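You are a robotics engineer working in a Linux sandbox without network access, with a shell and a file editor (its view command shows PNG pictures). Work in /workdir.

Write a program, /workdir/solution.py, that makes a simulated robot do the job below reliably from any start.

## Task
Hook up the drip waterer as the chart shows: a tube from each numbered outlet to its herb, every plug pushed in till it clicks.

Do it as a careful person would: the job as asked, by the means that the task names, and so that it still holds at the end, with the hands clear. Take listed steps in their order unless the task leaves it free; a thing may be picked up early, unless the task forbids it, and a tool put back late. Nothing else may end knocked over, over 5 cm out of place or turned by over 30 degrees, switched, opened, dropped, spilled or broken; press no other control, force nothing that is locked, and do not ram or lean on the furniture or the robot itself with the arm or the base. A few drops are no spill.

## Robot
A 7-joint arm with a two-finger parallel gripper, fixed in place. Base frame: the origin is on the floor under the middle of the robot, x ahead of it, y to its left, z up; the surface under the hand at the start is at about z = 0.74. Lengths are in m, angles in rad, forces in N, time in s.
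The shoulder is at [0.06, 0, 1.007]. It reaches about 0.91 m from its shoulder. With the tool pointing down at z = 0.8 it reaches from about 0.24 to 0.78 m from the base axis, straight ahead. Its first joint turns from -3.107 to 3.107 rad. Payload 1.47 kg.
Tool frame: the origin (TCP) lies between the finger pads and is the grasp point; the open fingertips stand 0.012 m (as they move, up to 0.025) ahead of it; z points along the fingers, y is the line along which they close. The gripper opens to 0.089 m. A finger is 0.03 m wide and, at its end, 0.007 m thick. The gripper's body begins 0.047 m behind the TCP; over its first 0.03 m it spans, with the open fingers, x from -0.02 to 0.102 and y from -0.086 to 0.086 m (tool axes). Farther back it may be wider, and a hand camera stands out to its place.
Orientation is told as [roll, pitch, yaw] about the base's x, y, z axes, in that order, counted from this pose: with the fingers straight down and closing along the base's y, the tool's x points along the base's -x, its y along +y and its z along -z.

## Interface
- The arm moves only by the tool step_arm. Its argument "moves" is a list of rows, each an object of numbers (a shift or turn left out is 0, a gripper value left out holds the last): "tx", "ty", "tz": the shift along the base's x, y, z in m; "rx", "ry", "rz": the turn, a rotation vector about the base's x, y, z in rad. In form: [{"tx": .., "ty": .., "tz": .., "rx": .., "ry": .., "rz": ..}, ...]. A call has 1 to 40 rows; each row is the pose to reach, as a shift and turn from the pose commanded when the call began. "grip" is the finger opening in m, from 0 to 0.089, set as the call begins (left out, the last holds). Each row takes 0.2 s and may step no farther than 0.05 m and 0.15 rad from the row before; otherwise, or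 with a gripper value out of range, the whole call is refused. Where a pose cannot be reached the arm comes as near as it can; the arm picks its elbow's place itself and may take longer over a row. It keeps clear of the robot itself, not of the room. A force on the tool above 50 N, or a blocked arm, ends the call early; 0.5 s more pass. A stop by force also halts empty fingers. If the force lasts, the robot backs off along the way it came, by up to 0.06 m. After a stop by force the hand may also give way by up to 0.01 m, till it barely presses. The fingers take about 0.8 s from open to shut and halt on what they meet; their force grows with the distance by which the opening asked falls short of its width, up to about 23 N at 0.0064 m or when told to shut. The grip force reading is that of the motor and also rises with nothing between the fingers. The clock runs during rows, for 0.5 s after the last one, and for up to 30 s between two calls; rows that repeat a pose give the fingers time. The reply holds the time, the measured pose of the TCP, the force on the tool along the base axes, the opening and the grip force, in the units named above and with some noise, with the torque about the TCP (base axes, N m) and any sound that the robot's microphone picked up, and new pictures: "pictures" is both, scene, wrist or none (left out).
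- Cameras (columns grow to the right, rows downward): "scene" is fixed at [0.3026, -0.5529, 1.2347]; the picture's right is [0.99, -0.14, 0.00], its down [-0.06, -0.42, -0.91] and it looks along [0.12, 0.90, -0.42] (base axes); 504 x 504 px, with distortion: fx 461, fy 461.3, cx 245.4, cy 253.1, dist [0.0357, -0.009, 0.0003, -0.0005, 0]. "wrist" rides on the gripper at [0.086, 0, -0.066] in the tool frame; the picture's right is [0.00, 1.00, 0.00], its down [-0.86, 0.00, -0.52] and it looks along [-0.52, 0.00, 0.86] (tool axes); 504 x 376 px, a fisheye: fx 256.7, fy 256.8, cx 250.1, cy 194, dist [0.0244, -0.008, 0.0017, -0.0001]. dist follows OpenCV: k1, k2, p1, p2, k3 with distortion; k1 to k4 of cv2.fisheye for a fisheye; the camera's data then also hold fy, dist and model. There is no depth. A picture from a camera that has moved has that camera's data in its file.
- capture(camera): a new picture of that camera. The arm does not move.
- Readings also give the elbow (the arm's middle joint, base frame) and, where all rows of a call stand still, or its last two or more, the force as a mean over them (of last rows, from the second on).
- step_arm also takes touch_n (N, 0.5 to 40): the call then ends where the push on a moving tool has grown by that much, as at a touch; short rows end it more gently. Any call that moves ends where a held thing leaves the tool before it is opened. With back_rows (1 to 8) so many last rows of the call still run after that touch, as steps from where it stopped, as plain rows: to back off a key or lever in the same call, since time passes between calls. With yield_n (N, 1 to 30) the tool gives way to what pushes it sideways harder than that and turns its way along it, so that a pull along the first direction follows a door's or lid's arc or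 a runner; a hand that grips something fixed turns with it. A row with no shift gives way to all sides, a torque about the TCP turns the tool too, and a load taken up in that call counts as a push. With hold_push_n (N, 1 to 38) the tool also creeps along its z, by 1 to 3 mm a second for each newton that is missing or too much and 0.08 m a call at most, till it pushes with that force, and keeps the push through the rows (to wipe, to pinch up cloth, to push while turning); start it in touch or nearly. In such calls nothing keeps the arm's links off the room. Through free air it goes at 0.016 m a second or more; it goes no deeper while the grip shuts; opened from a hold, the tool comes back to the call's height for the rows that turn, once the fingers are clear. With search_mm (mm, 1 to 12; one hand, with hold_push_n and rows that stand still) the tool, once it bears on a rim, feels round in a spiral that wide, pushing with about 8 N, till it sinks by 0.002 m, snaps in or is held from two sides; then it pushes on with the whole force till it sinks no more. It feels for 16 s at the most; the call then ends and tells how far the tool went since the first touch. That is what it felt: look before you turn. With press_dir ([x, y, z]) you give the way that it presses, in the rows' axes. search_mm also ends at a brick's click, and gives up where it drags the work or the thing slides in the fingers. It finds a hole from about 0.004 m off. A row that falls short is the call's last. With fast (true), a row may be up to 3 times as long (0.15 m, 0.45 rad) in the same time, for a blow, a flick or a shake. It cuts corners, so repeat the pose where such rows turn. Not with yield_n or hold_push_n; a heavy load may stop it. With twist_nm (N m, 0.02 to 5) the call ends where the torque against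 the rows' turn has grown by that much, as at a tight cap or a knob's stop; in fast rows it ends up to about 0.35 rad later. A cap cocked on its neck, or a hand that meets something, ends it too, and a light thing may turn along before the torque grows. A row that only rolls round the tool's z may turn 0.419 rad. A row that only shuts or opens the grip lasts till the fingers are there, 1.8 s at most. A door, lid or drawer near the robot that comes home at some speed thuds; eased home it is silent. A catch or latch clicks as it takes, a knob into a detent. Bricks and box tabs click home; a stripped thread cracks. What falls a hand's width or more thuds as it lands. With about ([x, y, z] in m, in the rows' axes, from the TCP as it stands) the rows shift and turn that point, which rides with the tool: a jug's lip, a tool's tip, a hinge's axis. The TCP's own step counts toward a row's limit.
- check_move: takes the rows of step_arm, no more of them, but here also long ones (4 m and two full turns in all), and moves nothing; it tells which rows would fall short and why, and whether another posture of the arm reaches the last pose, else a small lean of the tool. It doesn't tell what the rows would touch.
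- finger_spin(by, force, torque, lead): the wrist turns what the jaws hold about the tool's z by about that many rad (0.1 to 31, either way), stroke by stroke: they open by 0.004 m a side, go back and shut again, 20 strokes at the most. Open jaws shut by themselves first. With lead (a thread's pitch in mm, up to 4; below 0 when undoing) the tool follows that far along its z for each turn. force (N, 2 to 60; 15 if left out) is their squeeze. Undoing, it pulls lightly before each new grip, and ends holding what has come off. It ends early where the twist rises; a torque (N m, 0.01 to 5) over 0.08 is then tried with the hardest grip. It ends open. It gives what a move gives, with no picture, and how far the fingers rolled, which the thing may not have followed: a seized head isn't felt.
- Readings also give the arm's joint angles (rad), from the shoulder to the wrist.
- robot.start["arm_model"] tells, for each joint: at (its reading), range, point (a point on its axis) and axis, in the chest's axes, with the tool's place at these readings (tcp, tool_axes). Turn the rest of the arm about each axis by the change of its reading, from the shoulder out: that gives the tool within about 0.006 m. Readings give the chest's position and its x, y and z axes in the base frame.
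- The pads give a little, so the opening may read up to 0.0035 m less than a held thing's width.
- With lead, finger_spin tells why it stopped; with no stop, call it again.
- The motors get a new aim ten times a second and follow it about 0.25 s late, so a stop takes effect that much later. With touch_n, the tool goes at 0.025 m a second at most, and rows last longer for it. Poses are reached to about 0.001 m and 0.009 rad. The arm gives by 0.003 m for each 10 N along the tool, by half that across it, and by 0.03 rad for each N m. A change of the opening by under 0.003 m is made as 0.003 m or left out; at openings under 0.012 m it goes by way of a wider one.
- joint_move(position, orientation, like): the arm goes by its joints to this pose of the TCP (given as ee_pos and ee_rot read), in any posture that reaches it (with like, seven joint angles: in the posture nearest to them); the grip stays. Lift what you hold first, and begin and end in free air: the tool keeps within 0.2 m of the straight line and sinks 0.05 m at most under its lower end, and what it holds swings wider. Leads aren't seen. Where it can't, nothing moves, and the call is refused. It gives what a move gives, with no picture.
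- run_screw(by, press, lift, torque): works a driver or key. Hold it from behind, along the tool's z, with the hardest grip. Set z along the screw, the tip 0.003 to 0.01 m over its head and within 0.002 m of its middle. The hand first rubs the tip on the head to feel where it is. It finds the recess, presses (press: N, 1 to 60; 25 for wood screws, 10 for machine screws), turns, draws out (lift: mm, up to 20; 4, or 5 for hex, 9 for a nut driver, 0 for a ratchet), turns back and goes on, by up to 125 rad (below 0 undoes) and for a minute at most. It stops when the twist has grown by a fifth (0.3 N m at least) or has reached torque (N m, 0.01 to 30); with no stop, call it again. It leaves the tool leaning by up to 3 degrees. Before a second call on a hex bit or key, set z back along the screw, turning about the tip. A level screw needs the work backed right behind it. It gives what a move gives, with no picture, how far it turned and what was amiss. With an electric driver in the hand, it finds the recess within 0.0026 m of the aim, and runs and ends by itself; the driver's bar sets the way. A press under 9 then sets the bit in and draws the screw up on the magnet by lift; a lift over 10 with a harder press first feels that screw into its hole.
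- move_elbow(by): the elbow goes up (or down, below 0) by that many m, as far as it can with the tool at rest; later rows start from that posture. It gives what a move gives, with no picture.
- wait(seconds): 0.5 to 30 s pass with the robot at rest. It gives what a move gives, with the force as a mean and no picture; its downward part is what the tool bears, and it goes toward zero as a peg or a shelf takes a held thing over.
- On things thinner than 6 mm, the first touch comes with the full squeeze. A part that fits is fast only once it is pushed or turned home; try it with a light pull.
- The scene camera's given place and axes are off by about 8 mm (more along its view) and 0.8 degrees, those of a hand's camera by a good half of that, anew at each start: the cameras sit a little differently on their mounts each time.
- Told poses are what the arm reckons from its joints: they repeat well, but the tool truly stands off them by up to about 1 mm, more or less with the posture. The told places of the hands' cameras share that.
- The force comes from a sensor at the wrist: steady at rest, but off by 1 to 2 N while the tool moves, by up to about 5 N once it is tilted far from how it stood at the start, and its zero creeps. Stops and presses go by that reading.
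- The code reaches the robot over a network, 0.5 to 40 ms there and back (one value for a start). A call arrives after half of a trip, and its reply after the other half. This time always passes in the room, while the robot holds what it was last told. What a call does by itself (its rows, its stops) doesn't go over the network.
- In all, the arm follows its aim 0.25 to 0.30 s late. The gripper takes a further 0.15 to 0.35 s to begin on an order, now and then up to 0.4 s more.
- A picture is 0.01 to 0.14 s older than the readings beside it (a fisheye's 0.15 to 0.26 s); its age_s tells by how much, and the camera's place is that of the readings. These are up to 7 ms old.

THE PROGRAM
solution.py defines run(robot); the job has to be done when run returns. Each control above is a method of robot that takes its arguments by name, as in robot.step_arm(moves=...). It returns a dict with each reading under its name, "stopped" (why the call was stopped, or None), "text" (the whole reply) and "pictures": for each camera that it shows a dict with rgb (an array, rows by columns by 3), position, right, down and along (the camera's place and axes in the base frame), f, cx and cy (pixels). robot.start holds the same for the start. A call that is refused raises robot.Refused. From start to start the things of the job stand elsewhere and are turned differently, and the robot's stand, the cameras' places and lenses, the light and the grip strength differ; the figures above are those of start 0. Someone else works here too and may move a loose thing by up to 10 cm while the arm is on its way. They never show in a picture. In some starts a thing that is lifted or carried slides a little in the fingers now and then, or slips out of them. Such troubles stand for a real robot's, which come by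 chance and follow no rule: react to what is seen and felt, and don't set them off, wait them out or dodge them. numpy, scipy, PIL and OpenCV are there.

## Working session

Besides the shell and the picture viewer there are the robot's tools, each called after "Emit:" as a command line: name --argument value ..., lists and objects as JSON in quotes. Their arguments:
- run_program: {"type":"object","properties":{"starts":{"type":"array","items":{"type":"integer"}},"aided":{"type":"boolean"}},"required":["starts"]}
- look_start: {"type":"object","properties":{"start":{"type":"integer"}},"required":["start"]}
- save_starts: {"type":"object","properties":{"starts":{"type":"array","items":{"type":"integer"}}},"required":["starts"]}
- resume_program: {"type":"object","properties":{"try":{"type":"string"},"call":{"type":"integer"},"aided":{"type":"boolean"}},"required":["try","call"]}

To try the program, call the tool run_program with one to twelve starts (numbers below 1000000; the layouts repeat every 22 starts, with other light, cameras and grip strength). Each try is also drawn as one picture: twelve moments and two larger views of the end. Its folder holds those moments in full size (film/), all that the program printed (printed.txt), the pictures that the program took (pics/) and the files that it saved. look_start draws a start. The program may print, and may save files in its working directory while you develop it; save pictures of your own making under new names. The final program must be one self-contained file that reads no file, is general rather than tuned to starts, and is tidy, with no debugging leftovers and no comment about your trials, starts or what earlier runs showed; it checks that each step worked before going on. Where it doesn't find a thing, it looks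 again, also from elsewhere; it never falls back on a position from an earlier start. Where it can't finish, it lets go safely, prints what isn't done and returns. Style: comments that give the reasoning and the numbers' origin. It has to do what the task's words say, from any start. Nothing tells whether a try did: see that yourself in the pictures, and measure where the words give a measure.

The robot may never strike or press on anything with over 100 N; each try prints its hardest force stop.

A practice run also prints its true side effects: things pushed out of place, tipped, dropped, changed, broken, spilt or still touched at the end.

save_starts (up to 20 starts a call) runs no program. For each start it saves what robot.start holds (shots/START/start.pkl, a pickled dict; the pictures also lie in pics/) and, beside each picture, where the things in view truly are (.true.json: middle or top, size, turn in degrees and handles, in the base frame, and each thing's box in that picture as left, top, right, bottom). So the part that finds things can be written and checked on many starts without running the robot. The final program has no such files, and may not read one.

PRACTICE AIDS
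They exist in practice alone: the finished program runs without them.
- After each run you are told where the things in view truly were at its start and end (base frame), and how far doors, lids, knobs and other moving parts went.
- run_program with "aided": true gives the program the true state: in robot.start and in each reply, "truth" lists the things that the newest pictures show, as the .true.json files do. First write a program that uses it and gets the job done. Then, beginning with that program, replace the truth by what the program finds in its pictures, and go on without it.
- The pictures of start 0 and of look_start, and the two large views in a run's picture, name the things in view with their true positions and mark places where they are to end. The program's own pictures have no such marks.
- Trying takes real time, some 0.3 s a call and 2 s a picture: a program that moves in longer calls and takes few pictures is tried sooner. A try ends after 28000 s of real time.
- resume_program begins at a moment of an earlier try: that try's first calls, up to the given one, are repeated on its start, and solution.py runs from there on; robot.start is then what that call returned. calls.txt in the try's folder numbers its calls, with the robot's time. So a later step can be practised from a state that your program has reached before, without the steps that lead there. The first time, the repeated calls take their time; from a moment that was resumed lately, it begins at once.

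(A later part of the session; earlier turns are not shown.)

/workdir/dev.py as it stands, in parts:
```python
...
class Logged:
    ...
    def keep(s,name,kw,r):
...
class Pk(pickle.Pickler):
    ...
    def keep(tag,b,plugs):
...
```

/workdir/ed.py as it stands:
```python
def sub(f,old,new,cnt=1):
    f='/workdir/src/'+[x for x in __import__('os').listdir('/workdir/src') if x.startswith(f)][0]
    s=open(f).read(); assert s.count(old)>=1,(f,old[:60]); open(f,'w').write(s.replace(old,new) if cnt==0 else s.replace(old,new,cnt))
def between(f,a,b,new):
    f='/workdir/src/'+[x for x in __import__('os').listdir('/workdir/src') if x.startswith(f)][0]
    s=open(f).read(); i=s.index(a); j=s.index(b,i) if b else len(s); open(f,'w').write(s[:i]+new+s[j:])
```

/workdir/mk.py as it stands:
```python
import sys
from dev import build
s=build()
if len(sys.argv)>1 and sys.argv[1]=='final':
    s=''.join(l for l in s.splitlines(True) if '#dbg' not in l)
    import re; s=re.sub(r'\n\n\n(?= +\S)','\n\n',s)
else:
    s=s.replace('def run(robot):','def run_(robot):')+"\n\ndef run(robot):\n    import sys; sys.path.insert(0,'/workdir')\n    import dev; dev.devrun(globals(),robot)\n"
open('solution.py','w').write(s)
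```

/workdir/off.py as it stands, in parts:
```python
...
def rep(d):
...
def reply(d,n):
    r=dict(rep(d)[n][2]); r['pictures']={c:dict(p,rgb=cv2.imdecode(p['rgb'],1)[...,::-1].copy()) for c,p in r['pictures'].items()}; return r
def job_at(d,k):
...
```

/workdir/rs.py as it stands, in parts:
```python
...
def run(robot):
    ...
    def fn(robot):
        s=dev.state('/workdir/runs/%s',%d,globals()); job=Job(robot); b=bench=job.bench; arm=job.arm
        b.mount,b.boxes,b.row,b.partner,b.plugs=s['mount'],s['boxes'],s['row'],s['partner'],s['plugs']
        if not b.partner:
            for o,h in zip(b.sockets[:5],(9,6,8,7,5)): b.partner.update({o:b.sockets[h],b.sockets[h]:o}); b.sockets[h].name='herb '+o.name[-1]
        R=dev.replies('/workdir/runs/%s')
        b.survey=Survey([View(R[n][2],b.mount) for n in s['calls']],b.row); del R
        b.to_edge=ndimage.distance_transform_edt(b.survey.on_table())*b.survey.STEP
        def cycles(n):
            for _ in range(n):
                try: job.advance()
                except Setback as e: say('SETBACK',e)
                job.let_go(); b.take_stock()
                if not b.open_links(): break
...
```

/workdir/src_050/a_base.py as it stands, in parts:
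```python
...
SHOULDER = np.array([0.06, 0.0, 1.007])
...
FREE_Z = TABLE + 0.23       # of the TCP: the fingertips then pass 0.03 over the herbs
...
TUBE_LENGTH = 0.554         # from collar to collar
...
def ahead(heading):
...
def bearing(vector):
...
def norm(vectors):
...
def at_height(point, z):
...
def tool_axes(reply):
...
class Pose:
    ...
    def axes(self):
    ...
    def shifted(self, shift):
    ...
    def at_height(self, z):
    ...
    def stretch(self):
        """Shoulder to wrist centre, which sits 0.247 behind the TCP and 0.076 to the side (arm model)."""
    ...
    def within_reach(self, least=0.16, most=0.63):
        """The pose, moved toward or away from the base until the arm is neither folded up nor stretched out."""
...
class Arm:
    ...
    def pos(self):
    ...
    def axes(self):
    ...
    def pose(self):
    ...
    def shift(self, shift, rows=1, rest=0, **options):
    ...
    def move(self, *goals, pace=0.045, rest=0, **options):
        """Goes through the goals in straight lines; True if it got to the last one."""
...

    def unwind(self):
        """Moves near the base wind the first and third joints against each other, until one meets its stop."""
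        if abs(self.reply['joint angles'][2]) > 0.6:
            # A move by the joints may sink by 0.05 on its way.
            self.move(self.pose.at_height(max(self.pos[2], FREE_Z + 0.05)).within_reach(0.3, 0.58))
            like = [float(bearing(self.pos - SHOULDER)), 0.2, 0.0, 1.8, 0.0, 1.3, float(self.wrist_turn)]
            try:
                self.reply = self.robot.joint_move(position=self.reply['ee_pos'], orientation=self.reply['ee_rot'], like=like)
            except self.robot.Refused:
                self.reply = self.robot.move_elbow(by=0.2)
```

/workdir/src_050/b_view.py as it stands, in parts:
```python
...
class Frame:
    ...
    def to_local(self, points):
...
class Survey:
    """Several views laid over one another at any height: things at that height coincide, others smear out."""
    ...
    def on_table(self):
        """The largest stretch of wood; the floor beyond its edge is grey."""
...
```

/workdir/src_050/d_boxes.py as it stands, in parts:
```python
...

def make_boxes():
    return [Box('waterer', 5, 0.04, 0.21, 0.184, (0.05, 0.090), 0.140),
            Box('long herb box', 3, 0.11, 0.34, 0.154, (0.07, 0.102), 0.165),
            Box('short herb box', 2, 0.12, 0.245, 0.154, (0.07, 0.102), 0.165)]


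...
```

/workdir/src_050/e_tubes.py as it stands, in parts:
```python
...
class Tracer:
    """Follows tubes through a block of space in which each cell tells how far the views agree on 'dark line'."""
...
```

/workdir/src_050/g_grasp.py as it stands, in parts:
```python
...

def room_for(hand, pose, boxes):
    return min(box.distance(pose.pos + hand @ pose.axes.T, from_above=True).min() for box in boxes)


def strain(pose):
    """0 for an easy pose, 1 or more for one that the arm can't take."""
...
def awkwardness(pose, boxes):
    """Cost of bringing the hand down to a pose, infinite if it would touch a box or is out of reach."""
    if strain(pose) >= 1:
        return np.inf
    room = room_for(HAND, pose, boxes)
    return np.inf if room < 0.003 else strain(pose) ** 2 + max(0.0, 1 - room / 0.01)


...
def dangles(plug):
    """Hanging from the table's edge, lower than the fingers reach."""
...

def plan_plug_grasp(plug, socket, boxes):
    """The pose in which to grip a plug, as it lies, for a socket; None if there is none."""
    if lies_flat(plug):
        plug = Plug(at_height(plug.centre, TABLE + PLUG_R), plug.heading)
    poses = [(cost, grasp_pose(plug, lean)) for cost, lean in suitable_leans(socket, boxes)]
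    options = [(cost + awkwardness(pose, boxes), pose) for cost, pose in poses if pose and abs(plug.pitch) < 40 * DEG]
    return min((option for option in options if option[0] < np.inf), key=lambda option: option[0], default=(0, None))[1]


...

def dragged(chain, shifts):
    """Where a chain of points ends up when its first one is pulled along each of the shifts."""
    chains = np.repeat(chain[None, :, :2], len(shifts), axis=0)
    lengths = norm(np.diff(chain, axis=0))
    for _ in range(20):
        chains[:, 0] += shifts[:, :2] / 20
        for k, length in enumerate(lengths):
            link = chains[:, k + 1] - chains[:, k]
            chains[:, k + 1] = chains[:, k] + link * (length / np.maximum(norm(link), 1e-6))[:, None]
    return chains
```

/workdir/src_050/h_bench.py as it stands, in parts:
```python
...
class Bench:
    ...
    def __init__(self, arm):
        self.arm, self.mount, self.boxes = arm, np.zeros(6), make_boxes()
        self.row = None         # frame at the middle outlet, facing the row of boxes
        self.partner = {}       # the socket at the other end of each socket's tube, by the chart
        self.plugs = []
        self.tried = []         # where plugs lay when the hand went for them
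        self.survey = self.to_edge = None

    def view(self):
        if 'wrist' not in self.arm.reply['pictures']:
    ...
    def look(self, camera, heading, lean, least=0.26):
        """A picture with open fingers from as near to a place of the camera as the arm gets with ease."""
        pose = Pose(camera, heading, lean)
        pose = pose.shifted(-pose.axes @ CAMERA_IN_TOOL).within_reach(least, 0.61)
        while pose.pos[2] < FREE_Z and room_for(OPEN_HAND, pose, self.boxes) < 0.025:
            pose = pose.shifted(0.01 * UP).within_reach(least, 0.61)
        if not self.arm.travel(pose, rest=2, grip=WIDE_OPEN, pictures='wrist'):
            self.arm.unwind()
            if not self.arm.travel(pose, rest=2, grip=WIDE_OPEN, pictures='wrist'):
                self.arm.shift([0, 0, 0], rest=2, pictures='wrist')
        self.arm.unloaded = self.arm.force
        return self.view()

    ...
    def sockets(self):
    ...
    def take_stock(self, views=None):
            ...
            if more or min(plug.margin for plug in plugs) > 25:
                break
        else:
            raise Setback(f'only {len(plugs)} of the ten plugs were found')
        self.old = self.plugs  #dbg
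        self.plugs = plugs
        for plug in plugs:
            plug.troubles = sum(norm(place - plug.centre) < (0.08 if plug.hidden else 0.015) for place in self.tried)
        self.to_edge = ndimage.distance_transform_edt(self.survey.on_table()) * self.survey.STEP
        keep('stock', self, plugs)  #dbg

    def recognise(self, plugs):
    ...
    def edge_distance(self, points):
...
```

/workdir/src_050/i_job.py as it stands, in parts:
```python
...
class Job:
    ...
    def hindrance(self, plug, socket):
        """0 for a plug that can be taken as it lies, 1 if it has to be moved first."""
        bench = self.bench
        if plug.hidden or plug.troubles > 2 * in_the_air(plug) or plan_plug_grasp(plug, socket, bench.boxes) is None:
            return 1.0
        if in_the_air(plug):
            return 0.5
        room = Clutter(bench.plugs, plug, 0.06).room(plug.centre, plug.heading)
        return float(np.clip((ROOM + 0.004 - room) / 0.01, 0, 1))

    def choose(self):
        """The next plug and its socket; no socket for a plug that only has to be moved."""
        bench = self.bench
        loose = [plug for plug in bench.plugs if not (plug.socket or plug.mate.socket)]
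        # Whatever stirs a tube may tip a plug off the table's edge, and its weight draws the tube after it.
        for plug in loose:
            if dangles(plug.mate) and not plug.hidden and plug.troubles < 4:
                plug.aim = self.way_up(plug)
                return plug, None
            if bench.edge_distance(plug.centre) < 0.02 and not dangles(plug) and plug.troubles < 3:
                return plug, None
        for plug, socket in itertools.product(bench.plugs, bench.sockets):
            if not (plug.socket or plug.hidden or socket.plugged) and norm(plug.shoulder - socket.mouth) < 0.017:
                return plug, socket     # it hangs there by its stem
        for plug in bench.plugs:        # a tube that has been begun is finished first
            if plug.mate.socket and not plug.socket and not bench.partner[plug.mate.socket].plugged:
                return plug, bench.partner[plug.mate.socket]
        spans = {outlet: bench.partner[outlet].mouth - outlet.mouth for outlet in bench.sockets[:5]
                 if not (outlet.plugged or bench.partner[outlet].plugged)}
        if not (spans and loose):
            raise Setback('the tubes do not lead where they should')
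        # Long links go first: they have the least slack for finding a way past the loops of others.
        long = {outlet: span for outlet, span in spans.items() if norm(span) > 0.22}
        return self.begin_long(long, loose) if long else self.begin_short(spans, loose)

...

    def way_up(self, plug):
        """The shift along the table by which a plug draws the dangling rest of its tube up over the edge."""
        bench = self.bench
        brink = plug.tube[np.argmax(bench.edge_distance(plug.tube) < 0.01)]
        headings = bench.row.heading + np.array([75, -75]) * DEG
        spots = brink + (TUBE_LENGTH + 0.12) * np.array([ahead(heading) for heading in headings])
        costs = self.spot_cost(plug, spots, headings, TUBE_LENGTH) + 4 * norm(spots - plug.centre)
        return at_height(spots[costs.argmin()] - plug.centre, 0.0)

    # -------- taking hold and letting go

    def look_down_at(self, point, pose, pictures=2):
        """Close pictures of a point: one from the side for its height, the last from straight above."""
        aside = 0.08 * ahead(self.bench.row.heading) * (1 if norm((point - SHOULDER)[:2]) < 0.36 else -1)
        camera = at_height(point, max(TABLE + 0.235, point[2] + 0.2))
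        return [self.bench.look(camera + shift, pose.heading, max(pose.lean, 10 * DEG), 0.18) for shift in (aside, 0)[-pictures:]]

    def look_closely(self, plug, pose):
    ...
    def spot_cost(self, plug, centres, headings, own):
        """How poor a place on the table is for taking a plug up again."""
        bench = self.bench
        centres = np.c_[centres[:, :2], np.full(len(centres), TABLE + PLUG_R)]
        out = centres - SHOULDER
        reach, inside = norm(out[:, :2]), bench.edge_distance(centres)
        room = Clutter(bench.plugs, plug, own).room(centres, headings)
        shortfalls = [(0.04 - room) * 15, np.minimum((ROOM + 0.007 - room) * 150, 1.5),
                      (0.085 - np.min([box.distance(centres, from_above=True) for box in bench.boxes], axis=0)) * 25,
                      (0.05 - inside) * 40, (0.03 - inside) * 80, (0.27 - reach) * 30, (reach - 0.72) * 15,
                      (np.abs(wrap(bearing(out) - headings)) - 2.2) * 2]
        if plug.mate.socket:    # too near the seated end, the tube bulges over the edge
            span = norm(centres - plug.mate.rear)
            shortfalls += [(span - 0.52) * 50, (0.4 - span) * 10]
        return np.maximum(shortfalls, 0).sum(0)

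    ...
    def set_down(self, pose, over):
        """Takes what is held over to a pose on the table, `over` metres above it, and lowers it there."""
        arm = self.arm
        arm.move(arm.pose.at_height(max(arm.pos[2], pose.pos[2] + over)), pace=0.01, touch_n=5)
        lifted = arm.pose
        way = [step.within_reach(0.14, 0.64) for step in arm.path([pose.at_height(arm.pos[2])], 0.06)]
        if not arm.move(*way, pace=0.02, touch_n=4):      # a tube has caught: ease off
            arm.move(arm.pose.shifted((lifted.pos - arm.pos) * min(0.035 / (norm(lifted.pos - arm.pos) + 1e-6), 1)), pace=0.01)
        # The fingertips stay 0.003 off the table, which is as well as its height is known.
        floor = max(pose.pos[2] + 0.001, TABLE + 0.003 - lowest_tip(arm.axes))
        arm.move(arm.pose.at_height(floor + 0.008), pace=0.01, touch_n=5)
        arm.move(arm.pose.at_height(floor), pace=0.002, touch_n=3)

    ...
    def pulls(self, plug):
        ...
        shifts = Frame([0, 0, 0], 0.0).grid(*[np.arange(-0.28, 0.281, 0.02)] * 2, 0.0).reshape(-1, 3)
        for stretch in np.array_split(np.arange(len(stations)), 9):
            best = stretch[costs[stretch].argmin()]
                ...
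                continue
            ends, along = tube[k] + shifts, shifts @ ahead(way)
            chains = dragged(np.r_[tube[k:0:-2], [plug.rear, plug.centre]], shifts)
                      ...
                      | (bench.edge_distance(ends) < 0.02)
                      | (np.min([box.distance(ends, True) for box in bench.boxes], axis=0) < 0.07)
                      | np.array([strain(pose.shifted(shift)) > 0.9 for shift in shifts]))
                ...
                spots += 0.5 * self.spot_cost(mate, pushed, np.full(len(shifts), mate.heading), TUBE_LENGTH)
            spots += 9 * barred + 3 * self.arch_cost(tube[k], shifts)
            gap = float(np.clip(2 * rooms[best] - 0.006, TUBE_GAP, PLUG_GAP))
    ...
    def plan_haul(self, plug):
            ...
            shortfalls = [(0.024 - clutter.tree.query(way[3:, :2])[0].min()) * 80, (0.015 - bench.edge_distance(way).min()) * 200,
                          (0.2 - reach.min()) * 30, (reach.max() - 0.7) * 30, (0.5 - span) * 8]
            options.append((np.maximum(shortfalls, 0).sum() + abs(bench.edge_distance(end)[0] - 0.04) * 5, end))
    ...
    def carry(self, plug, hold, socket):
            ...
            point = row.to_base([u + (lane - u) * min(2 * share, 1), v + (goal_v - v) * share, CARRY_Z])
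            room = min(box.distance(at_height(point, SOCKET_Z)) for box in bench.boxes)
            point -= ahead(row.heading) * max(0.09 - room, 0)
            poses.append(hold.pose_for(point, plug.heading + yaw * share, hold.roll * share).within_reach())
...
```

```bash
cd /workdir; cat > t38.py <<'E'
from off import *
import glob
for d in sorted(glob.glob('runs/050_start*'))+sorted(glob.glob('runs/049_start*'))[:3]:
    n=len(glob.glob(d+'/state*.pkl'))
    for k in (1,max(n//2,1),n):
        try: j=job_at(d[5:],k)
        except Exception as e: print(d,k,repr(e)); continue
        b=j.bench; m=b.to_edge>0
        vs=Survey.CORNER[1]+np.arange(m.shape[1])*Survey.STEP
        out=[]
        for u in (-0.24,-0.18,-0.1):
            r=m[int((u-Survey.CORNER[0])/Survey.STEP)]; out.append((round(vs[r].min(),3),round(vs[r].max(),3)) if r.any() else None)
        w=m.sum(0)*Survey.STEP>0.1
        print(d,k,out,vs[w][[0,-1]].round(3), [b.row.to_local(s.mouth)[1].round(2) for s in b.sockets[5:]])
E
python t38.py
```

```text
runs/050_start36 1 [(np.float64(-0.692), np.float64(0.596)), (np.float64(-0.696), np.float64(0.596)), (np.float64(-0.701), np.float64(0.593))] [-0.71   0.595] [np.float64(-0.2), np.float64(-0.31), np.float64(-0.42), np.float64(0.31), np.float64(0.19)]
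runs/050_start36 6 [(np.float64(-0.692), np.float64(0.598)), (np.float64(-0.696), np.float64(0.598)), (np.float64(-0.701), np.float64(0.595))] [-0.71   0.596] [np.float64(-0.2), np.float64(-0.31), np.float64(-0.42), np.float64(0.31), np.float64(0.2)]
runs/050_start36 13 [(np.float64(-0.692), np.float64(0.596)), (np.float64(-0.696), np.float64(0.598)), (np.float64(-0.702), np.float64(0.593))] [-0.712  0.596] [np.float64(-0.2), np.float64(-0.31), np.float64(-0.42), np.float64(0.31), np.float64(0.2)]
runs/050_start49 1 [(np.float64(-0.683), np.float64(0.608)), (np.float64(-0.686), np.float64(0.604)), (np.float64(-0.69), np.float64(0.601))] [-0.701  0.602] [np.float64(-0.19), np.float64(-0.3), np.float64(-0.41), np.float64(0.32), np.float64(0.2)]
runs/050_start49 8 [(np.float64(-0.684), np.float64(0.607)), (np.float64(-0.688), np.float64(0.602)), (np.float64(-0.692), np.float64(0.599))] [-0.7    0.601] [np.float64(-0.19), np.float64(-0.3), np.float64(-0.41), np.float64(0.32), np.float64(0.2)]
runs/050_start49 17 [(np.float64(-0.683), np.float64(0.607)), (np.float64(-0.686), np.float64(0.604)), (np.float64(-0.69), np.float64(0.599))] [-0.701  0.602] [np.float64(-0.19), np.float64(-0.3), np.float64(-0.41), np.float64(0.32), np.float64(0.2)]
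runs/050_start50 1 [(np.float64(-0.686), np.float64(0.604)), (np.float64(-0.69), np.float64(0.602)), (np.float64(-0.696), np.float64(0.599))] [-0.708  0.601] [np.float64(-0.21), np.float64(-0.32), np.float64(-0.43), np.float64(0.29), np.float64(0.18)]
runs/050_start50 9 [(np.float64(-0.686), np.float64(0.602)), (np.float64(-0.69), np.float64(0.601)), (np.float64(-0.694), np.float64(0.598))] [-0.706  0.599] [np.float64(-0.21), np.float64(-0.32), np.float64(-0.43), np.float64(0.29), np.float64(0.18)]
runs/050_start50 19 [(np.float64(-0.686), np.float64(0.604)), (np.float64(-0.692), np.float64(0.602)), (np.float64(-0.696), np.float64(0.598))] [-0.706  0.601] [np.float64(-0.21), np.float64(-0.32), np.float64(-0.43), np.float64(0.29), np.float64(0.18)]
runs/050_start67 1 [(np.float64(-0.68), np.float64(0.61)), (np.float64(-0.682), np.float64(0.61)), (np.float64(-0.683), np.float64(0.61))] [-0.683  0.61 ] [np.float64(-0.17), np.float64(-0.28), np.float64(-0.39), np.float64(0.31), np.float64(0.19)]
runs/050_start67 6 [(np.float64(-0.682), np.float64(0.61)), (np.float64(-0.682), np.float64(0.61)), (np.float64(-0.683), np.float64(0.61))] [-0.683  0.61 ] [np.float64(-0.17), np.float64(-0.28), np.float64(-0.39), np.float64(0.31), np.float64(0.19)]
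runs/050_start67 13 [(np.float64(-0.682), np.float64(0.61)), (np.float64(-0.682), np.float64(0.61)), (np.float64(-0.683), np.float64(0.61))] [-0.682  0.61 ] [np.float64(-0.17), np.float64(-0.28), np.float64(-0.39), np.float64(0.31), np.float64(0.19)]
runs/050_start82 1 [(np.float64(-0.71), np.float64(0.592)), (np.float64(-0.695), np.float64(0.595)), (np.float64(-0.696), np.float64(0.596))] [-0.7    0.598] [np.float64(-0.19), np.float64(-0.3), np.float64(-0.41), np.float64(0.32), np.float64(0.2)]
runs/050_start82 2 [(np.float64(-0.71), np.float64(0.593)), (np.float64(-0.695), np.float64(0.595)), (np.float64(-0.696), np.float64(0.596))] [-0.696  0.599] [np.float64(-0.19), np.float64(-0.3), np.float64(-0.41), np.float64(0.32), np.float64(0.2)]
runs/050_start82 5 [(np.float64(-0.713), np.float64(0.592)), (np.float64(-0.695), np.float64(0.595)), (np.float64(-0.696), np.float64(0.596))] [-0.7    0.599] [np.float64(-0.19), np.float64(-0.3), np.float64(-0.41), np.float64(0.32), np.float64(0.2)]
runs/050_start84 1 [(np.float64(-0.708), np.float64(0.577)), (np.float64(-0.708), np.float64(0.578)), (np.float64(-0.708), np.float64(0.58))] [-0.708  0.583] [np.float64(-0.2), np.float64(-0.31), np.float64(-0.42), np.float64(0.32), np.float64(0.2)]
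runs/050_start84 7 [(np.float64(-0.708), np.float64(0.577)), (np.float64(-0.708), np.float64(0.578)), (np.float64(-0.71), np.float64(0.58))] [-0.708  0.583] [np.float64(-0.2), np.float64(-0.31), np.float64(-0.42), np.float64(0.32), np.float64(0.2)]
runs/050_start84 15 [(np.float64(-0.708), np.float64(0.577)), (np.float64(-0.708), np.float64(0.578)), (np.float64(-0.708), np.float64(0.58))] [-0.708  0.584] [np.float64(-0.2), np.float64(-0.31), np.float64(-0.42), np.float64(0.32), np.float64(0.2)]
runs/050_start85 1 [(np.float64(-0.698), np.float64(0.589)), (np.float64(-0.701), np.float64(0.589)), (np.float64(-0.701), np.float64(0.589))] [-0.701  0.59 ] [np.float64(-0.19), np.float64(-0.3), np.float64(-0.41), np.float64(0.3), np.float64(0.18)]
runs/050_start85 6 [(np.float64(-0.7), np.float64(0.589)), (np.float64(-0.701), np.float64(0.589)), (np.float64(-0.701), np.float64(0.589))] [-0.701  0.59 ] [np.float64(-0.19), np.float64(-0.3), np.float64(-0.41), np.float64(0.3), np.float64(0.18)]
runs/050_start85 13 [(np.float64(-0.7), np.float64(0.589)), (np.float64(-0.701), np.float64(0.589)), (np.float64(-0.701), np.float64(0.589))] [-0.701  0.589] [np.float64(-0.19), np.float64(-0.3), np.float64(-0.41), np.float64(0.29), np.float64(0.18)]
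runs/050_start86 1 [(np.float64(-0.634), np.float64(0.575)), (np.float64(-0.714), np.float64(0.58)), (np.float64(-0.71), np.float64(0.584))] [-0.712  0.601] [np.float64(-0.19), np.float64(-0.3), np.float64(-0.41), np.float64(0.3), np.float64(0.18)]
runs/050_start86 6 [(np.float64(-0.643), np.float64(0.577)), (np.float64(-0.714), np.float64(0.581)), (np.float64(-0.708), np.float64(0.587))] [-0.712  0.604] [np.float64(-0.19), np.float64(-0.3), np.float64(-0.41), np.float64(0.3), np.float64(0.18)]
runs/050_start86 13 [(np.float64(-0.631), np.float64(0.577)), (np.float64(-0.713), np.float64(0.581)), (np.float64(-0.708), np.float64(0.586))] [-0.712  0.602] [np.float64(-0.19), np.float64(-0.3), np.float64(-0.41), np.float64(0.3), np.float64(0.18)]
runs/049_start86 1 [(np.float64(-0.68), np.float64(0.577)), (np.float64(-0.714), np.float64(0.581)), (np.float64(-0.708), np.float64(0.586))] [-0.71   0.599] [np.float64(-0.19), np.float64(-0.3), np.float64(-0.41), np.float64(0.3), np.float64(0.18)]
runs/049_start86 1 [(np.float64(-0.68), np.float64(0.577)), (np.float64(-0.714), np.float64(0.581)), (np.float64(-0.708), np.float64(0.586))] [-0.71   0.599] [np.float64(-0.19), np.float64(-0.3), np.float64(-0.41), np.float64(0.3), np.float64(0.18)]
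runs/049_start86 3 [(np.float64(-0.67), np.float64(0.578)), (np.float64(-0.712), np.float64(0.583)), (np.float64(-0.708), np.float64(0.586))] [-0.71   0.602] [np.float64(-0.19), np.float64(-0.3), np.float64(-0.41), np.float64(0.3), np.float64(0.18)]
```

```bash
cd /workdir; cat > e5.py <<'E'
from ed import *
import re
# --- A: the elbow near the base
between('a','    def unwind(self):',None,'''    def unwind(self, stuck=False):
        """Moves near the base wind the first and third joints against each other, until the arm meets its limits."""
        if not stuck and abs(self.reply['joint angles'][2]) < 0.6:
            return
        for _ in range(4):
            # A move by the joints may sink by 0.05 on its way.
            if self.move(self.pose.at_height(max(self.pos[2], FREE_Z + 0.05)).within_reach(0.3, 0.58)):
                break
            # Folded up, a rising arm swings its elbow back into the robot's body; it has to unfold first.
            self.shift(0.025 * ahead(bearing(self.pos - SHOULDER)) * (self.pose.stretch() < 0.4), touch_n=5)
        like = [float(bearing(self.pos - SHOULDER)), 0.2, 0.0, 1.8, 0.0, 1.3, float(self.wrist_turn)]
        try:
            self.reply = self.robot.joint_move(position=self.reply['ee_pos'], orientation=self.reply['ee_rot'], like=like)
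        except self.robot.Refused:
            self.reply = self.robot.move_elbow(by=0.2)
''')
sub('h','''            self.arm.unwind()
            if not''','''            self.arm.unwind(stuck=True)
            if not''')
sub('i','step.within_reach(0.14, 0.64)','step.within_reach(0.17, 0.64)',0)
# --- B: the table's ends
sub('d','def make_boxes():','''class TableEnds:
    """A wall or a sill may stand right beside the table, so the hand keeps 0.04 inside both its ends."""

    def __init__(self, survey, table):
        columns = np.flatnonzero(table.sum(0) * survey.STEP > 0.1)[[0, -1]]
        self.frame, (self.right, self.left) = survey.frame, survey.CORNER[1] + columns * survey.STEP

    def distance(self, points, from_above=False):
        v = self.frame.to_local(points)[..., 1]
        return np.minimum(v - self.right, self.left - v) - 0.04


def make_boxes():''')
s=open('src/g_grasp.py').read()
s=s.replace('''def room_for(hand, pose, boxes):
    return min(box.distance(pose.pos + hand @ pose.axes.T, from_above=True).min() for box in boxes)
''','''def clearance(points, obstacles):
    return np.min([obstacle.distance(points, from_above=True) for obstacle in obstacles], axis=0)


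def room_for(hand, pose, obstacles):
    return clearance(pose.pos + hand @ pose.axes.T, obstacles).min()
''').replace('boxes','obstacles').replace('touch a box or is','touch an obstacle or is')
i=s.index('def dragged('); s=s[:i].rstrip()+'\n'
open('src/g_grasp.py','w').write(s)
sub('i','np.min([box.distance(centres, from_above=True) for box in bench.boxes], axis=0)','clearance(centres, bench.obstacles)')
sub('i','np.min([box.distance(ends, True) for box in bench.boxes], axis=0)','clearance(ends, bench.obstacles)')
sub('i','''for box in bench.boxes)
            point -=''','''for box in bench.BOXES)
            point -=''')
sub('i','bench.boxes','bench.obstacles',0)
sub('i','bench.BOXES','bench.boxes')
sub('i','boxes = self.bench.obstacles','obstacles = self.bench.obstacles')
sub('i','plan_plug_grasp(plug, socket, boxes)','plan_plug_grasp(plug, socket, obstacles)',0)
sub('h','''        self.survey = self.to_edge = None
''','''        self.survey = self.to_edge = None
        self.obstacles = self.boxes
''')
sub('h','''        self.to_edge = ndimage.distance_transform_edt(self.survey.on_table()) * self.survey.STEP
        keep('stock', self, plugs)  #dbg
''','''        self.outline_table()
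        keep('stock', self, plugs)  #dbg

    def outline_table(self):
        table = self.survey.on_table()
        self.to_edge = ndimage.distance_transform_edt(table) * self.survey.STEP
        self.obstacles = self.boxes + [TableEnds(self.survey, table)]
''')
sub('i','''(0.2 - reach.min()) * 30, (reach.max() - 0.7) * 30, (0.5 - span) * 8]''','''(0.24 - reach.min()) * 30, (reach.max() - 0.7) * 30, (0.5 - span) * 8,
                          (0.07 - clearance(end, bench.obstacles)) * 100]''')
# --- C: pulls
between('i','            ends, along = tube[k] + shifts','            spots += 9 * barred','''            # The tube is stiff enough to move as a whole along its length; sideways, its far parts lag behind.
            ends, along = tube[k] + shifts, shifts @ ahead(way)
            across = shifts - along[:, None] * ahead(way)
            moves = shifts - across * np.clip(k / 40 - 0.3, 0, 0.7)
            barred = ((along < -0.2 * norm(shifts)) | (norm(moves) < 0.025) | (bench.edge_distance(ends) < 0.02)
                      | (clearance(ends, bench.obstacles) < 0.07)
                      | np.array([strain(pose.shifted(shift)) > 0.6 for shift in shifts]))
            spots = self.spot_cost(plug, plug.centre + moves, np.full(len(shifts), plug.heading), TUBE_LENGTH) + 3 * norm(shifts)
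            if mate.socket:
                barred |= norm(ends - mate.rear) > TUBE_LENGTH - k * Tracer.STRIDE - 0.02
            elif dangles(mate):
                spots += 3 + 30 * np.maximum(along, 0)
            else:   # the rest of the tube is pushed along before the hand, and may bulge over the edge
                pushed = mate.centre + 0.85 * along[:, None] * ahead(mate.heading) + 0.3 * across
                spots += 0.5 * self.spot_cost(mate, pushed, np.full(len(shifts), mate.heading), TUBE_LENGTH)
                spots += 300 * max(0.06 - bench.edge_distance(tube[k:]).min(), 0) * np.maximum(along, 0)
''')
# --- D: a loose tube with a dangling end
sub('i','''                plug.aim = self.way_up(plug)
                return plug, None
''','''                # Any free socket anchors the tube, since all tubes are alike; then the rest can be hauled up.
                return plug, min((socket for socket in bench.sockets if not (socket.plugged or bench.partner[socket].plugged)),
                                 key=lambda socket: norm(socket.mouth - plug.centre))
''')
between('i','    def way_up(self, plug):','    # -------- taking hold','')
E
python e5.py; sed -i 's/    b.to_edge=ndimage.distance_transform_edt(b.survey.on_table())\*b.survey.STEP/    b.outline_table()/' off.py rs.py t19.py; grep -n "outline_table\|to_edge" *.py | grep -v "^final_\|^solution" ; python mk.py; grep -n "STRIDE\b.*=\|STEPS.*=" src/e_tubes.py | head; cat t19.py; cat t37.py
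```

```text
e5.py:59:sub('h','''        self.survey = self.to_edge = None
e5.py:60:''','''        self.survey = self.to_edge = None
e5.py:63:sub('h','''        self.to_edge = ndimage.distance_transform_edt(self.survey.on_table()) * self.survey.STEP
e5.py:65:''','''        self.outline_table()
e5.py:68:    def outline_table(self):
e5.py:70:        self.to_edge = ndimage.distance_transform_edt(table) * self.survey.STEP
off.py:21:    b.outline_table()
p1.py:40:sub('h',"""        self.survey = self.to_edge = None
p1.py:42:        self.survey = self.to_edge = None
p1.py:48:        self.to_edge""","""        self.plugs = plugs
p1.py:51:        self.to_edge""")
rs.py:19:        b.outline_table()
t38.py:8:        b=j.bench; m=b.to_edge>0
9:    STEPS = 70
10:    STRIDE = TUBE_LENGTH / STEPS
78:            total = np.where(pos[:, 2] < TABLE - 0.03, cost * self.STEPS / step - 15, cost if step == self.STEPS else np.inf)
from off import *
import time,sys
outs=[];L=[]
for a in sys.argv[1:]:
    d,k=a.split(':'); k=int(k)
    j=job_at(d,k); b=j.bench; t=time.time(); was=b.plugs; frames=[x.frame for x in b.boxes]
    V=b.survey.views; b.plugs=b.old or []; b.sweep=lambda *a,**k:[]
    b.take_stock(V); t1=time.time()-t
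    print(d,k,'t %.1f'%t1,'box',[round(float(norm(x.frame.origin-f.origin))*1000,1) for x,f in zip(b.boxes,frames)],'plug',max(round(float(min(norm(p.centre-q.centre) for q in was))*1000,1) for p in b.plugs if not p.hidden),[(round(p.cost),round(min(999,sorted(p.regret.values())[1]))) for i,p in enumerate(b.plugs) if p.mate in b.plugs[i:]])
    f=f'v/t{len(outs)}.png'; cv2.imwrite(f,draw(b.survey,b.boxes,b.plugs)); outs.append(f); L.append(a)
    p,s=j.choose(); print('   next',s and s.name,b.row.to_local(p.centre),s and j.hindrance(p,s))
    o=sorted([*j.lifts(p,s),*j.pulls(p)],key=lambda o:o[0])
    print('   ',[(round(float(c),1),('top',round(a.args[1].lean/DEG),round(a.args[1].roll/DEG),a.args[3] is not None) if len(a.args)==4 else (int(np.argmin(norm(p.tube-a.args[1]))),(b.row.axes@a.args[4])[:2].round(2).tolist())) for c,a in o[:4]],'t %.1f'%(time.time()-t-t1))
mont(outs,2,'v/a.png',1,L)
from off import *
d='050_start36'; j=job_at(d,6); b=j.bench
ims=[]
for n in (106,140,209,211):
    v=View(reply(d,n),b.mount); a=Arm(type('R',(),dict(start=reply(d,n)))())
    lean=a.pose.lean
    p=Plug([0.4,0,TABLE+PLUG_R],0.0); h=Hold(grasp_pose(p,lean),p)
    im=cv2.resize(bgr(v),None,fx=5,fy=5,interpolation=cv2.INTER_CUBIC)
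    def dr(c):
        for al,r in((0,PLUG_R),(STEM,STEM_R),(-BODY,PLUG_R)):
            t=np.linspace(0,6.3,40)[:,None]; up=np.cross(h.axis,[0,1,0])
            P=h.shoulder+al*h.axis+r*(np.cos(t)*[0,1,0]+np.sin(t)*up)
            cv2.polylines(im,[((v.project_tool(P)+.5)*5).astype(np.int32)],False,c,1,16)
    dr((255,255,0)); c=h.match(v); dr((0,255,0)); print(n,lean/DEG,c,v.wood)
    ims.append(im[160*5:290*5,205*5:280*5])
cv2.imwrite('v/a.png',np.hstack(ims))
```

```bash
cd /workdir; python - <<'E'
from ed import *
sub('i','''        loose = [plug for plug in bench.plugs if not (plug.socket or plug.mate.socket)]
''','''        loose = [plug for plug in bench.plugs if not (plug.socket or plug.mate.socket)]
        free = [socket for socket in bench.sockets if not (socket.plugged or bench.partner[socket].plugged)]
''')
sub('i','''and not plug.hidden and plug.troubles < 4:''','''and free and not plug.hidden and plug.troubles < 4:''')
sub('i','''min((socket for socket in bench.sockets if not (socket.plugged or bench.partner[socket].plugged)),
                                 key=lambda''','''min(free, key=lambda''')
sub('i','''for outlet in bench.sockets[:5]
                 if not (outlet.plugged or bench.partner[outlet].plugged)}''','''for outlet in bench.sockets[:5] if outlet in free}''')
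E
python mk.py; python t37.py; grep -n -A32 -E "  #205 " runs/050_start36/log.txt | cut -c1-180
```

```text
    in hand 0.66 -0.6 -0.2
106 13.865578642165922 0.65840846 [165. 139. 103.]
    in hand 0.69 0.3 0.0
140 14.11455635056733 0.68938595 [147. 117.  79.]
    in hand 0.19 0.9 2.0
209 10.084062132854976 0.18884927 [154. 130.  94.]
    in hand 0.19 1.5 0.2
211 9.797655158817053 0.18528736 [145. 121.  88.]
280:  #205 step n1 {'grip': 0.019000000000000003}  t606/1066 [0.3346, 0.0802, 0.7735] F [0.0, -0.3, 0.1] o 0.0182 j [0.6, -0.2, -0.4, 2.9, -0.2, 0.4, 2.5]  
281-  #206 step n6 {'touch_n': 5}  t607/1071 [0.3414, 0.0909, 0.7711] F [0.1, -0.6, 0.3] o 0.0182 j [0.6, -0.0, -0.3, 2.7, -0.2, 0.6, 2.7]  
282-  #207 step n6 {'touch_n': 3}  t609/1075 [0.3414, 0.0902, 0.7678] F [0.2, -0.4, 0.2] o 0.0182 j [0.6, -0.0, -0.3, 2.7, -0.2, 0.6, 2.7]  stopped in row 5: the force on the tool 
283-touch [0.  0.  0.6] True
284-  #208 step n1 {'grip': 0.0}  t610/1078 [0.3415, 0.0903, 0.7678] F [0.5, -0.5, 0.1] o 0.0147 j [0.6, -0.0, -0.3, 2.7, -0.2, 0.6, 2.7]  
285-grip 0.0147
286-  #209 step n5  PIC t611/1086 [0.3415, 0.0898, 0.7877] F [0.1, -0.4, -0.1] o 0.0147 j [0.6, -0.1, -0.3, 2.7, -0.2, 0.7, 2.7]  
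287-in hand 0.19 0.6 2.0
288-  #210 step n20 {'touch_n': 5}  t620/1127 [0.358, 0.2279, 0.8648] F [0.3, -1.1, -0.3] o 0.0147 j [1.0, -0.2, -0.2, 2.6, -0.3, 0.7, 1.3]  
289-  #211 step n9 {'touch_n': 5} PIC t626/1156 [0.4429, 0.2541, 0.8645] F [-0.2, -0.6, 0.3] o 0.0147 j [1.0, 0.0, -0.3, 2.4, -0.1, 0.6, 0.7]  
290-in hand 0.19 0.6 -1.8
291-cube 0.23 [ 0.5 -0.7]
292-  #212 step n5 {'touch_n': 6} PIC t629/1168 [0.4828, 0.2542, 0.8445] F [-0.1, -0.6, 0.2] o 0.0147 j [0.9, 0.2, -0.3, 2.3, -0.1, 0.6, 0.6]  
293-cube 0.52 [-0.   0.1]
294-  #213 step n6 {'touch_n': 4}  t631/1173 [0.4948, 0.2533, 0.8444] F [-0.1, -0.8, 0.2] o 0.0147 j [0.9, 0.2, -0.3, 2.2, -0.0, 0.6, 0.6]  
295-  #214 step n34 {'touch_n': 1}  t634/1183 [0.4949, 0.2529, 0.8386] F [-0.1, -0.7, 0.4] o 0.0147 j [0.9, 0.2, -0.3, 2.2, -0.0, 0.5, 0.6]  stopped in row 14: the force on the too
296-felt 2.5
297-  #215 step n9   t636/1193 [0.4881, 0.2546, 0.8245] F [0.0, -0.7, 0.6] o 0.0147 j [0.9, 0.2, -0.3, 2.3, -0.0, 0.5, 0.5]  
298-  #216 step n34 {'about': [0.02510605717071986, 0.0008469966611933961, -0.02240383179213982]}  t644/1221 [0.4962, 0.2543, 0.824] F [-9.8, -3.8, 4.0] o 0.0144 j [0.9, 0.3, -0.3,
299-enter [-7.6  0.  -0.1] [-10.1  -2.8   3.7]
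300-  #217 step n34 {'about': [0.025160339735199173, 0.0005871881868567359, -0.022351190201342654]}  t651/1248 [0.4963, 0.2543, 0.8236] F [-4.9, -1.7, 0.5] o 0.0144 j [0.8, 0.3, -0
301-twist [-7.5 -0.  -0.4] [-5.  -0.7  0.1] None
302-  #218 step n34 {'about': [0.025183787440198214, 0.0005376836129543284, -0.02232601476917224]}  t658/1273 [0.4966, 0.254, 0.8238] F [-8.4, -2.0, 0.8] o 0.0144 j [0.8, 0.3, -0.3
303-twist [-7.5 -0.1 -0.5] [-8.3 -0.9  0.3] None
304-  #219 step n34 {'about': [0.024908856887887455, 0.0007284655772610399, -0.02262700544516464]}  t666/1299 [0.4967, 0.2541, 0.8233] F [-6.8, -1.4, -0.3] o 0.0144 j [0.8, 0.3, -0
305-twist [-7.2 -0.  -0.9] [-6.7 -0.3 -0.8] None
306-  #220 step n34 {'about': [0.02506539561209614, 0.000761605724699409, -0.02245237378326041]}  t673/1323 [0.4968, 0.2543, 0.8232] F [-9.3, -1.4, 0.8] o 0.0144 j [0.8, 0.3, -0.3,
307-twist [-7.1  0.  -1. ] [-9.3 -0.2  0.4] None
308-  #221 step n34 {'about': [0.02507080061985544, 0.0005837309182146179, -0.022451668166722026]}  t680/1348 [0.497, 0.2543, 0.8231] F [-10.7, -2.4, 1.4] o 0.0144 j [0.8, 0.3, -0.
309-twist [-7.   0.1 -1.2] [-11.   -1.2   1. ] None
310-  #222 step n34 {'about': [0.024977017344982613, 0.00068533628395529, -0.022553095301983586]}  t688/1370 [0.497, 0.254, 0.823] F [-9.3, -1.3, 0.9] o 0.0144 j [0.8, 0.3, -0.3, 2
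311-twist [-7.  -0.1 -1.2] [-9.5 -0.1  0.4] None
312-  #223 step n34 {'about': [0.025019629197795434, 0.0008072027900905552, -0.022501772539835933]}  t695/1395 [0.4972, 0.2542, 0.823] F [-11.3, -2.4, 1.6] o 0.0144 j [0.8, 0.3, -0
```

View /workdir/v/a.png

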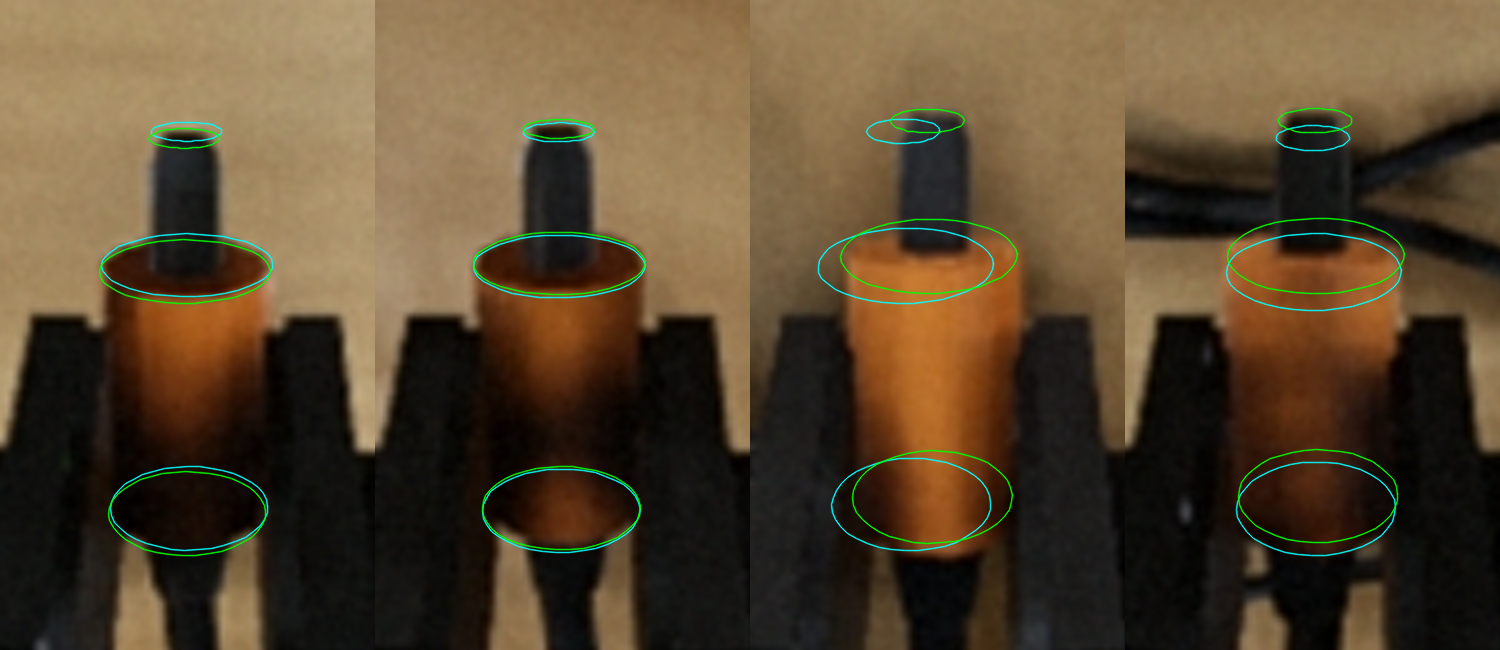

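```bash
cd /workdir; cat > t39.py <<'E'
from off import *
for d in ('050_start36','050_start67'):
    R=rep(d); out=[]
    for n,x in enumerate(R):
        r=x[2]
        if 'wrist' in r.get('pictures',{}):
            p=r['pictures']['wrist']; A=tool_axes(r); c=(np.array(p['position'])-r['ee_pos'])@A
            M=A.T@np.array([p['right'],p['down'],p['along']]).T
            out.append((n,c,M,p.get('age_s'),r['opening']))
    c0=np.median([o[1] for o in out],0); M0=np.median([o[2] for o in out],0)
    print(d,c0,out[0][1],len(out))
    for n,c,M,a,o in out:
        e=Rotation.from_matrix(M@M0.T).as_rotvec()
        if norm(c-c0)>0.0004 or norm(e)>0.004: print('  ',n,((c-c0)*1000).round(1),(e*1000).round(1),a,o)
print(R[0][2]['pictures']['wrist'].keys())
E
python t39.py
```

```text
050_start36 [ 0.086 -0.001 -0.066] [ 0.087  0.001 -0.066] 132
   0 [0.8 2.5 0.3] [ 1.2  0.3 -0.8] 0.228 0.089
   8 [ 0.1 -0.2 -0.3] [-0.4  0.3 -0.3] 0.203 0.089
   11 [-0.1 -0.2 -0.4] [-0.1  0.9 -1. ] 0.205 0.089
   15 [-1.   2.3 -0.2] [-0.7  0.8  0.9] 0.216 0.089
   34 [-0.4 -0.3 -0.1] [-0.4 -0.8 -0.3] 0.216 0.089
   41 [-0.6 -0.2 -0.1] [ 0.3  1.2 -0.6] 0.223 0.089
   42 [-0.2  0.2 -0.3] [ 0.7  1.1 -0.3] 0.208 0.089
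   49 [-0.4  1.8  0. ] [1.2 0.6 0.2] 0.217 0.089
   50 [-0.2  2.5 -0. ] [-0.5  0.9  1.5] 0.219 0.089
   91 [1.7 0.8 0.4] [1.1 0.1 0. ] 0.221 0.089
   92 [1.3 0.3 0. ] [ 1.8 -0.2 -0.7] 0.212 0.089
   105 [1.1 0.5 0.4] [ 0.9 -0.7 -0.5] 0.21 0.0147
   107 [-0.5 -0.1 -0.1] [-1.2 -1.3 -0.1] 0.206 0.0147
   133 [1.7 1.1 0.1] [-0.3  0.3 -0. ] 0.225 0.089
   134 [1.4 1.2 0.2] [ 1.9 -0.1 -0.4] 0.206 0.089
   140 [0.  0.2 0.4] [ 0.2  0.2 -0.6] 0.21 0.0147
   141 [-0.  -0.2  0.7] [-0.1 -0.2 -1.2] 0.212 0.0147
   160 [-0.2  0.2 -0.4] [ 0.2 -0.5 -0.6] 0.219 0.0883
   166 [-1.1  1.4 -0.2] [0.5 1.6 0.5] 0.218 0.0883
   167 [-0.9  1.   0.2] [-0.8  0.4  0.4] 0.197 0.0883
   195 [-0.7  2.  -0.3] [0.9 0.5 0.6] 0.222 0.089
   196 [-0.9  1.9 -0.3] [ 1.2  1.2 -0.5] 0.204 0.089
   209 [-0.7  2.7 -0. ] [0.7 1.  1.1] 0.206 0.0147
   246 [ 0.  -0.3  0.4] [-1.   0.2 -0.8] 0.219 0.0144
   268 [1.1 2.1 0.2] [ 1.1 -0.8 -0. ] 0.221 0.0883
   269 [1.  2.4 0.3] [1.2 0.5 0.6] 0.203 0.0883
   270 [0.7 2.6 0. ] [ 1.8 -0.1  0.6] 0.212 0.0883
   271 [ 0.7  2.6 -0. ] [ 2.   1.2 -0.9] 0.227 0.0883
   298 [-0.6  0.1 -0.4] [-0.6  0.3 -0.3] 0.228 0.0883
   299 [-0.8  0.4 -0.7] [0.2 1.  0.9] 0.206 0.0883
   301 [1.8 1.2 0.4] [ 2.4 -1.3 -0.3] 0.202 0.0883
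   310 [0.3 0.  0.5] [-0.9 -1.   1.1] 0.202 0.0883
   317 [1.3 2.  0.2] [ 1.9 -0.3 -0.2] 0.207 0.0883
   318 [1.1 2.  0.3] [1.3 1.  0.2] 0.199 0.0883
   319 [1.5 0.6 0.2] [ 1.  -0.9 -0.3] 0.23 0.0883
   350 [1.9 0.8 0.3] [ 1.8 -1.6 -0.3] 0.204 0.089
   370 [-0.4 -0.1  0.2] [-0.1 -0.4 -0.3] 0.222 0.089
   375 [1.3 2.  0.5] [ 2.5 -0.5 -0.3] 0.211 0.089
   376 [1.4 1.9 0.3] [ 1.8 -1.2 -0.1] 0.225 0.089
   407 [1.  2.5 0.1] [1.1 0.1 0.6] 0.217 0.0883
   408 [0.8 2.4 0.1] [0.9 0.9 0.4] 0.219 0.0883
   436 [1.2 2.7 0.3] [ 1.3 -0.5  0.7] 0.209 0.089
   437 [ 0.8  2.6 -0. ] [ 1.5  0.5 -0.3] 0.224 0.089
050_start67 [ 0.086  0.001 -0.066] [ 0.087 -0.001 -0.066] 135
   0 [ 0.9 -2.2  0. ] [ 0.4  0.3 -1.1] 0.225 0.0888
   2 [0.7 0.3 0. ] [ 0.6  1.  -0.2] 0.229 0.0888
   9 [-0.2 -0.3 -0.2] [ 0.2  0.1 -0.7] 0.236 0.0888
   10 [-0.1  0.4 -0.4] [ 1.1  0.6 -0.4] 0.22 0.0888
   14 [ 1.4 -0.5  0.1] [-0.1  0.9  0.9] 0.218 0.0888
   16 [ 0.2  0.1 -0.6] [-1.3 -0.4  0.3] 0.222 0.0888
   17 [ 1.7 -0.9  0.5] [-0.3 -0.6 -0.8] 0.246 0.0888
   18 [ 1.7 -0.6  0.3] [ 0.4 -0.1 -0.1] 0.23 0.0888
   52 [-1.  -1.2  0.1] [1.1 0.2 1. ] 0.245 0.0888
   53 [-1.  -1.2 -0.4] [-0.2  0.4  0.3] 0.226 0.0888
   66 [-0.7 -1.2 -0. ] [-0.  -0.6 -0.9] 0.229 0.0149
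   87 [ 0.2 -0.1 -0.4] [ 0.5 -0.2  0.2] 0.244 0.0888
   93 [-0.8 -1.5 -0.3] [ 0.9 -0.5  1.4] 0.216 0.0888
   94 [-0.5 -1.2 -0.1] [-0.5  0.3  0.9] 0.221 0.0888
   99 [-0.3 -0.  -0.4] [ 0.2 -0.3 -0.2] 0.228 0.0149
   118 [ 0.2  0.1 -0.3] [0.3 0.3 0.2] 0.237 0.0888
   125 [ 1.5 -0.7  0.3] [-0.6 -0.2 -0.6] 0.226 0.0888
   126 [ 1.7 -0.3  0.4] [-0.8  0.5  0.9] 0.221 0.0888
   127 [ 1.2 -0.2  0.5] [-0.8  0.6  1. ] 0.221 0.0888
   128 [ 1.  -0.2  0.2] [-0.6 -0.1 -0.9] 0.238 0.0888
   141 [1.4 0.2 0.5] [-0.2  0.3 -0.8] 0.218 0.0149
   167 [ 1.3 -0.9  0.2] [-1.3 -0.2 -0.5] 0.22 0.0888
   168 [ 1.7 -0.7  0.2] [-1.1  1.3 -1. ] 0.227 0.0888
   181 [ 1.9 -1.3  0.3] [-0.2 -0.3  0.4] 0.248 0.0149
   202 [-0.4  0.3  0.3] [ 0.1  0.2 -0.1] 0.238 0.0888
   210 [-0.6 -1.2  0.1] [ 0.8 -0.6  0.1] 0.239 0.0888
   211 [-1.  -1.4 -0.4] [0.6 1.  0. ] 0.23 0.0888
   235 [ 0.  -0.2 -0.5] [-0.3  1.3 -0.6] 0.235 0.0888
   236 [-0.1  0.4 -0.1] [-0.7  1.   0.8] 0.242 0.0888
   242 [ 1.5 -0.4  0.3] [-0.8  0.5  0. ] 0.235 0.0888
   243 [ 1.5 -0.2  0.2] [-0.5  1.2  0.6] 0.229 0.0888
   263 [-0.1 -0.1 -0.4] [ 0.8  1.  -0.5] 0.239 0.0888
   268 [-0.7 -1.4  0.1] [0.6 0.3 0.7] 0.231 0.0888
   269 [-0.7 -1.5 -0.2] [ 0.2 -0.6  0.5] 0.235 0.0888
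   275 [-0.4 -0.3 -0.2] [ 0.9  0.  -0.7] 0.229 0.0149
   300 [-0.7 -1.8  0.1] [ 0.  -0.1  0.1] 0.233 0.0888
   318 [-0.1  0.3 -0.3] [-0.7 -0.6  0.2] 0.228 0.0884
   325 [ 1.3 -0.1  0.6] [ 0.6 -0.3 -1. ] 0.225 0.0884
   326 [ 1.2 -0.4 -0. ] [-1.5  0.2 -0.8] 0.243 0.0884
   357 [-0.9 -1.6 -0.1] [ 0.7  0.6 -0.5] 0.217 0.0888
   358 [-0.5 -1.7 -0.2] [-0.1  1.1 -0.3] 0.244 0.0888
   371 [-1.1 -1.4 -0.4] [-0.1  1.3  0. ] 0.227 0.0149
   406 [ 1.4 -0.9  0.2] [-0.4  0.3 -0.6] 0.218 0.0888
   407 [ 1.6 -0.4  0.1] [-0.2  0.1 -0.4] 0.235 0.0888
   420 [ 1.6 -0.5  0.3] [ 0.7 -0.1 -0.5] 0.245 0.0149
   441 [-0.1 -0.2 -0.5] [-1.2 -0.1  0.3] 0.224 0.0888
dict_keys(['position', 'right', 'down', 'along', 'f', 'cx', 'cy', 'fy', 'dist', 'model', 'age_s', 'rgb'])
```

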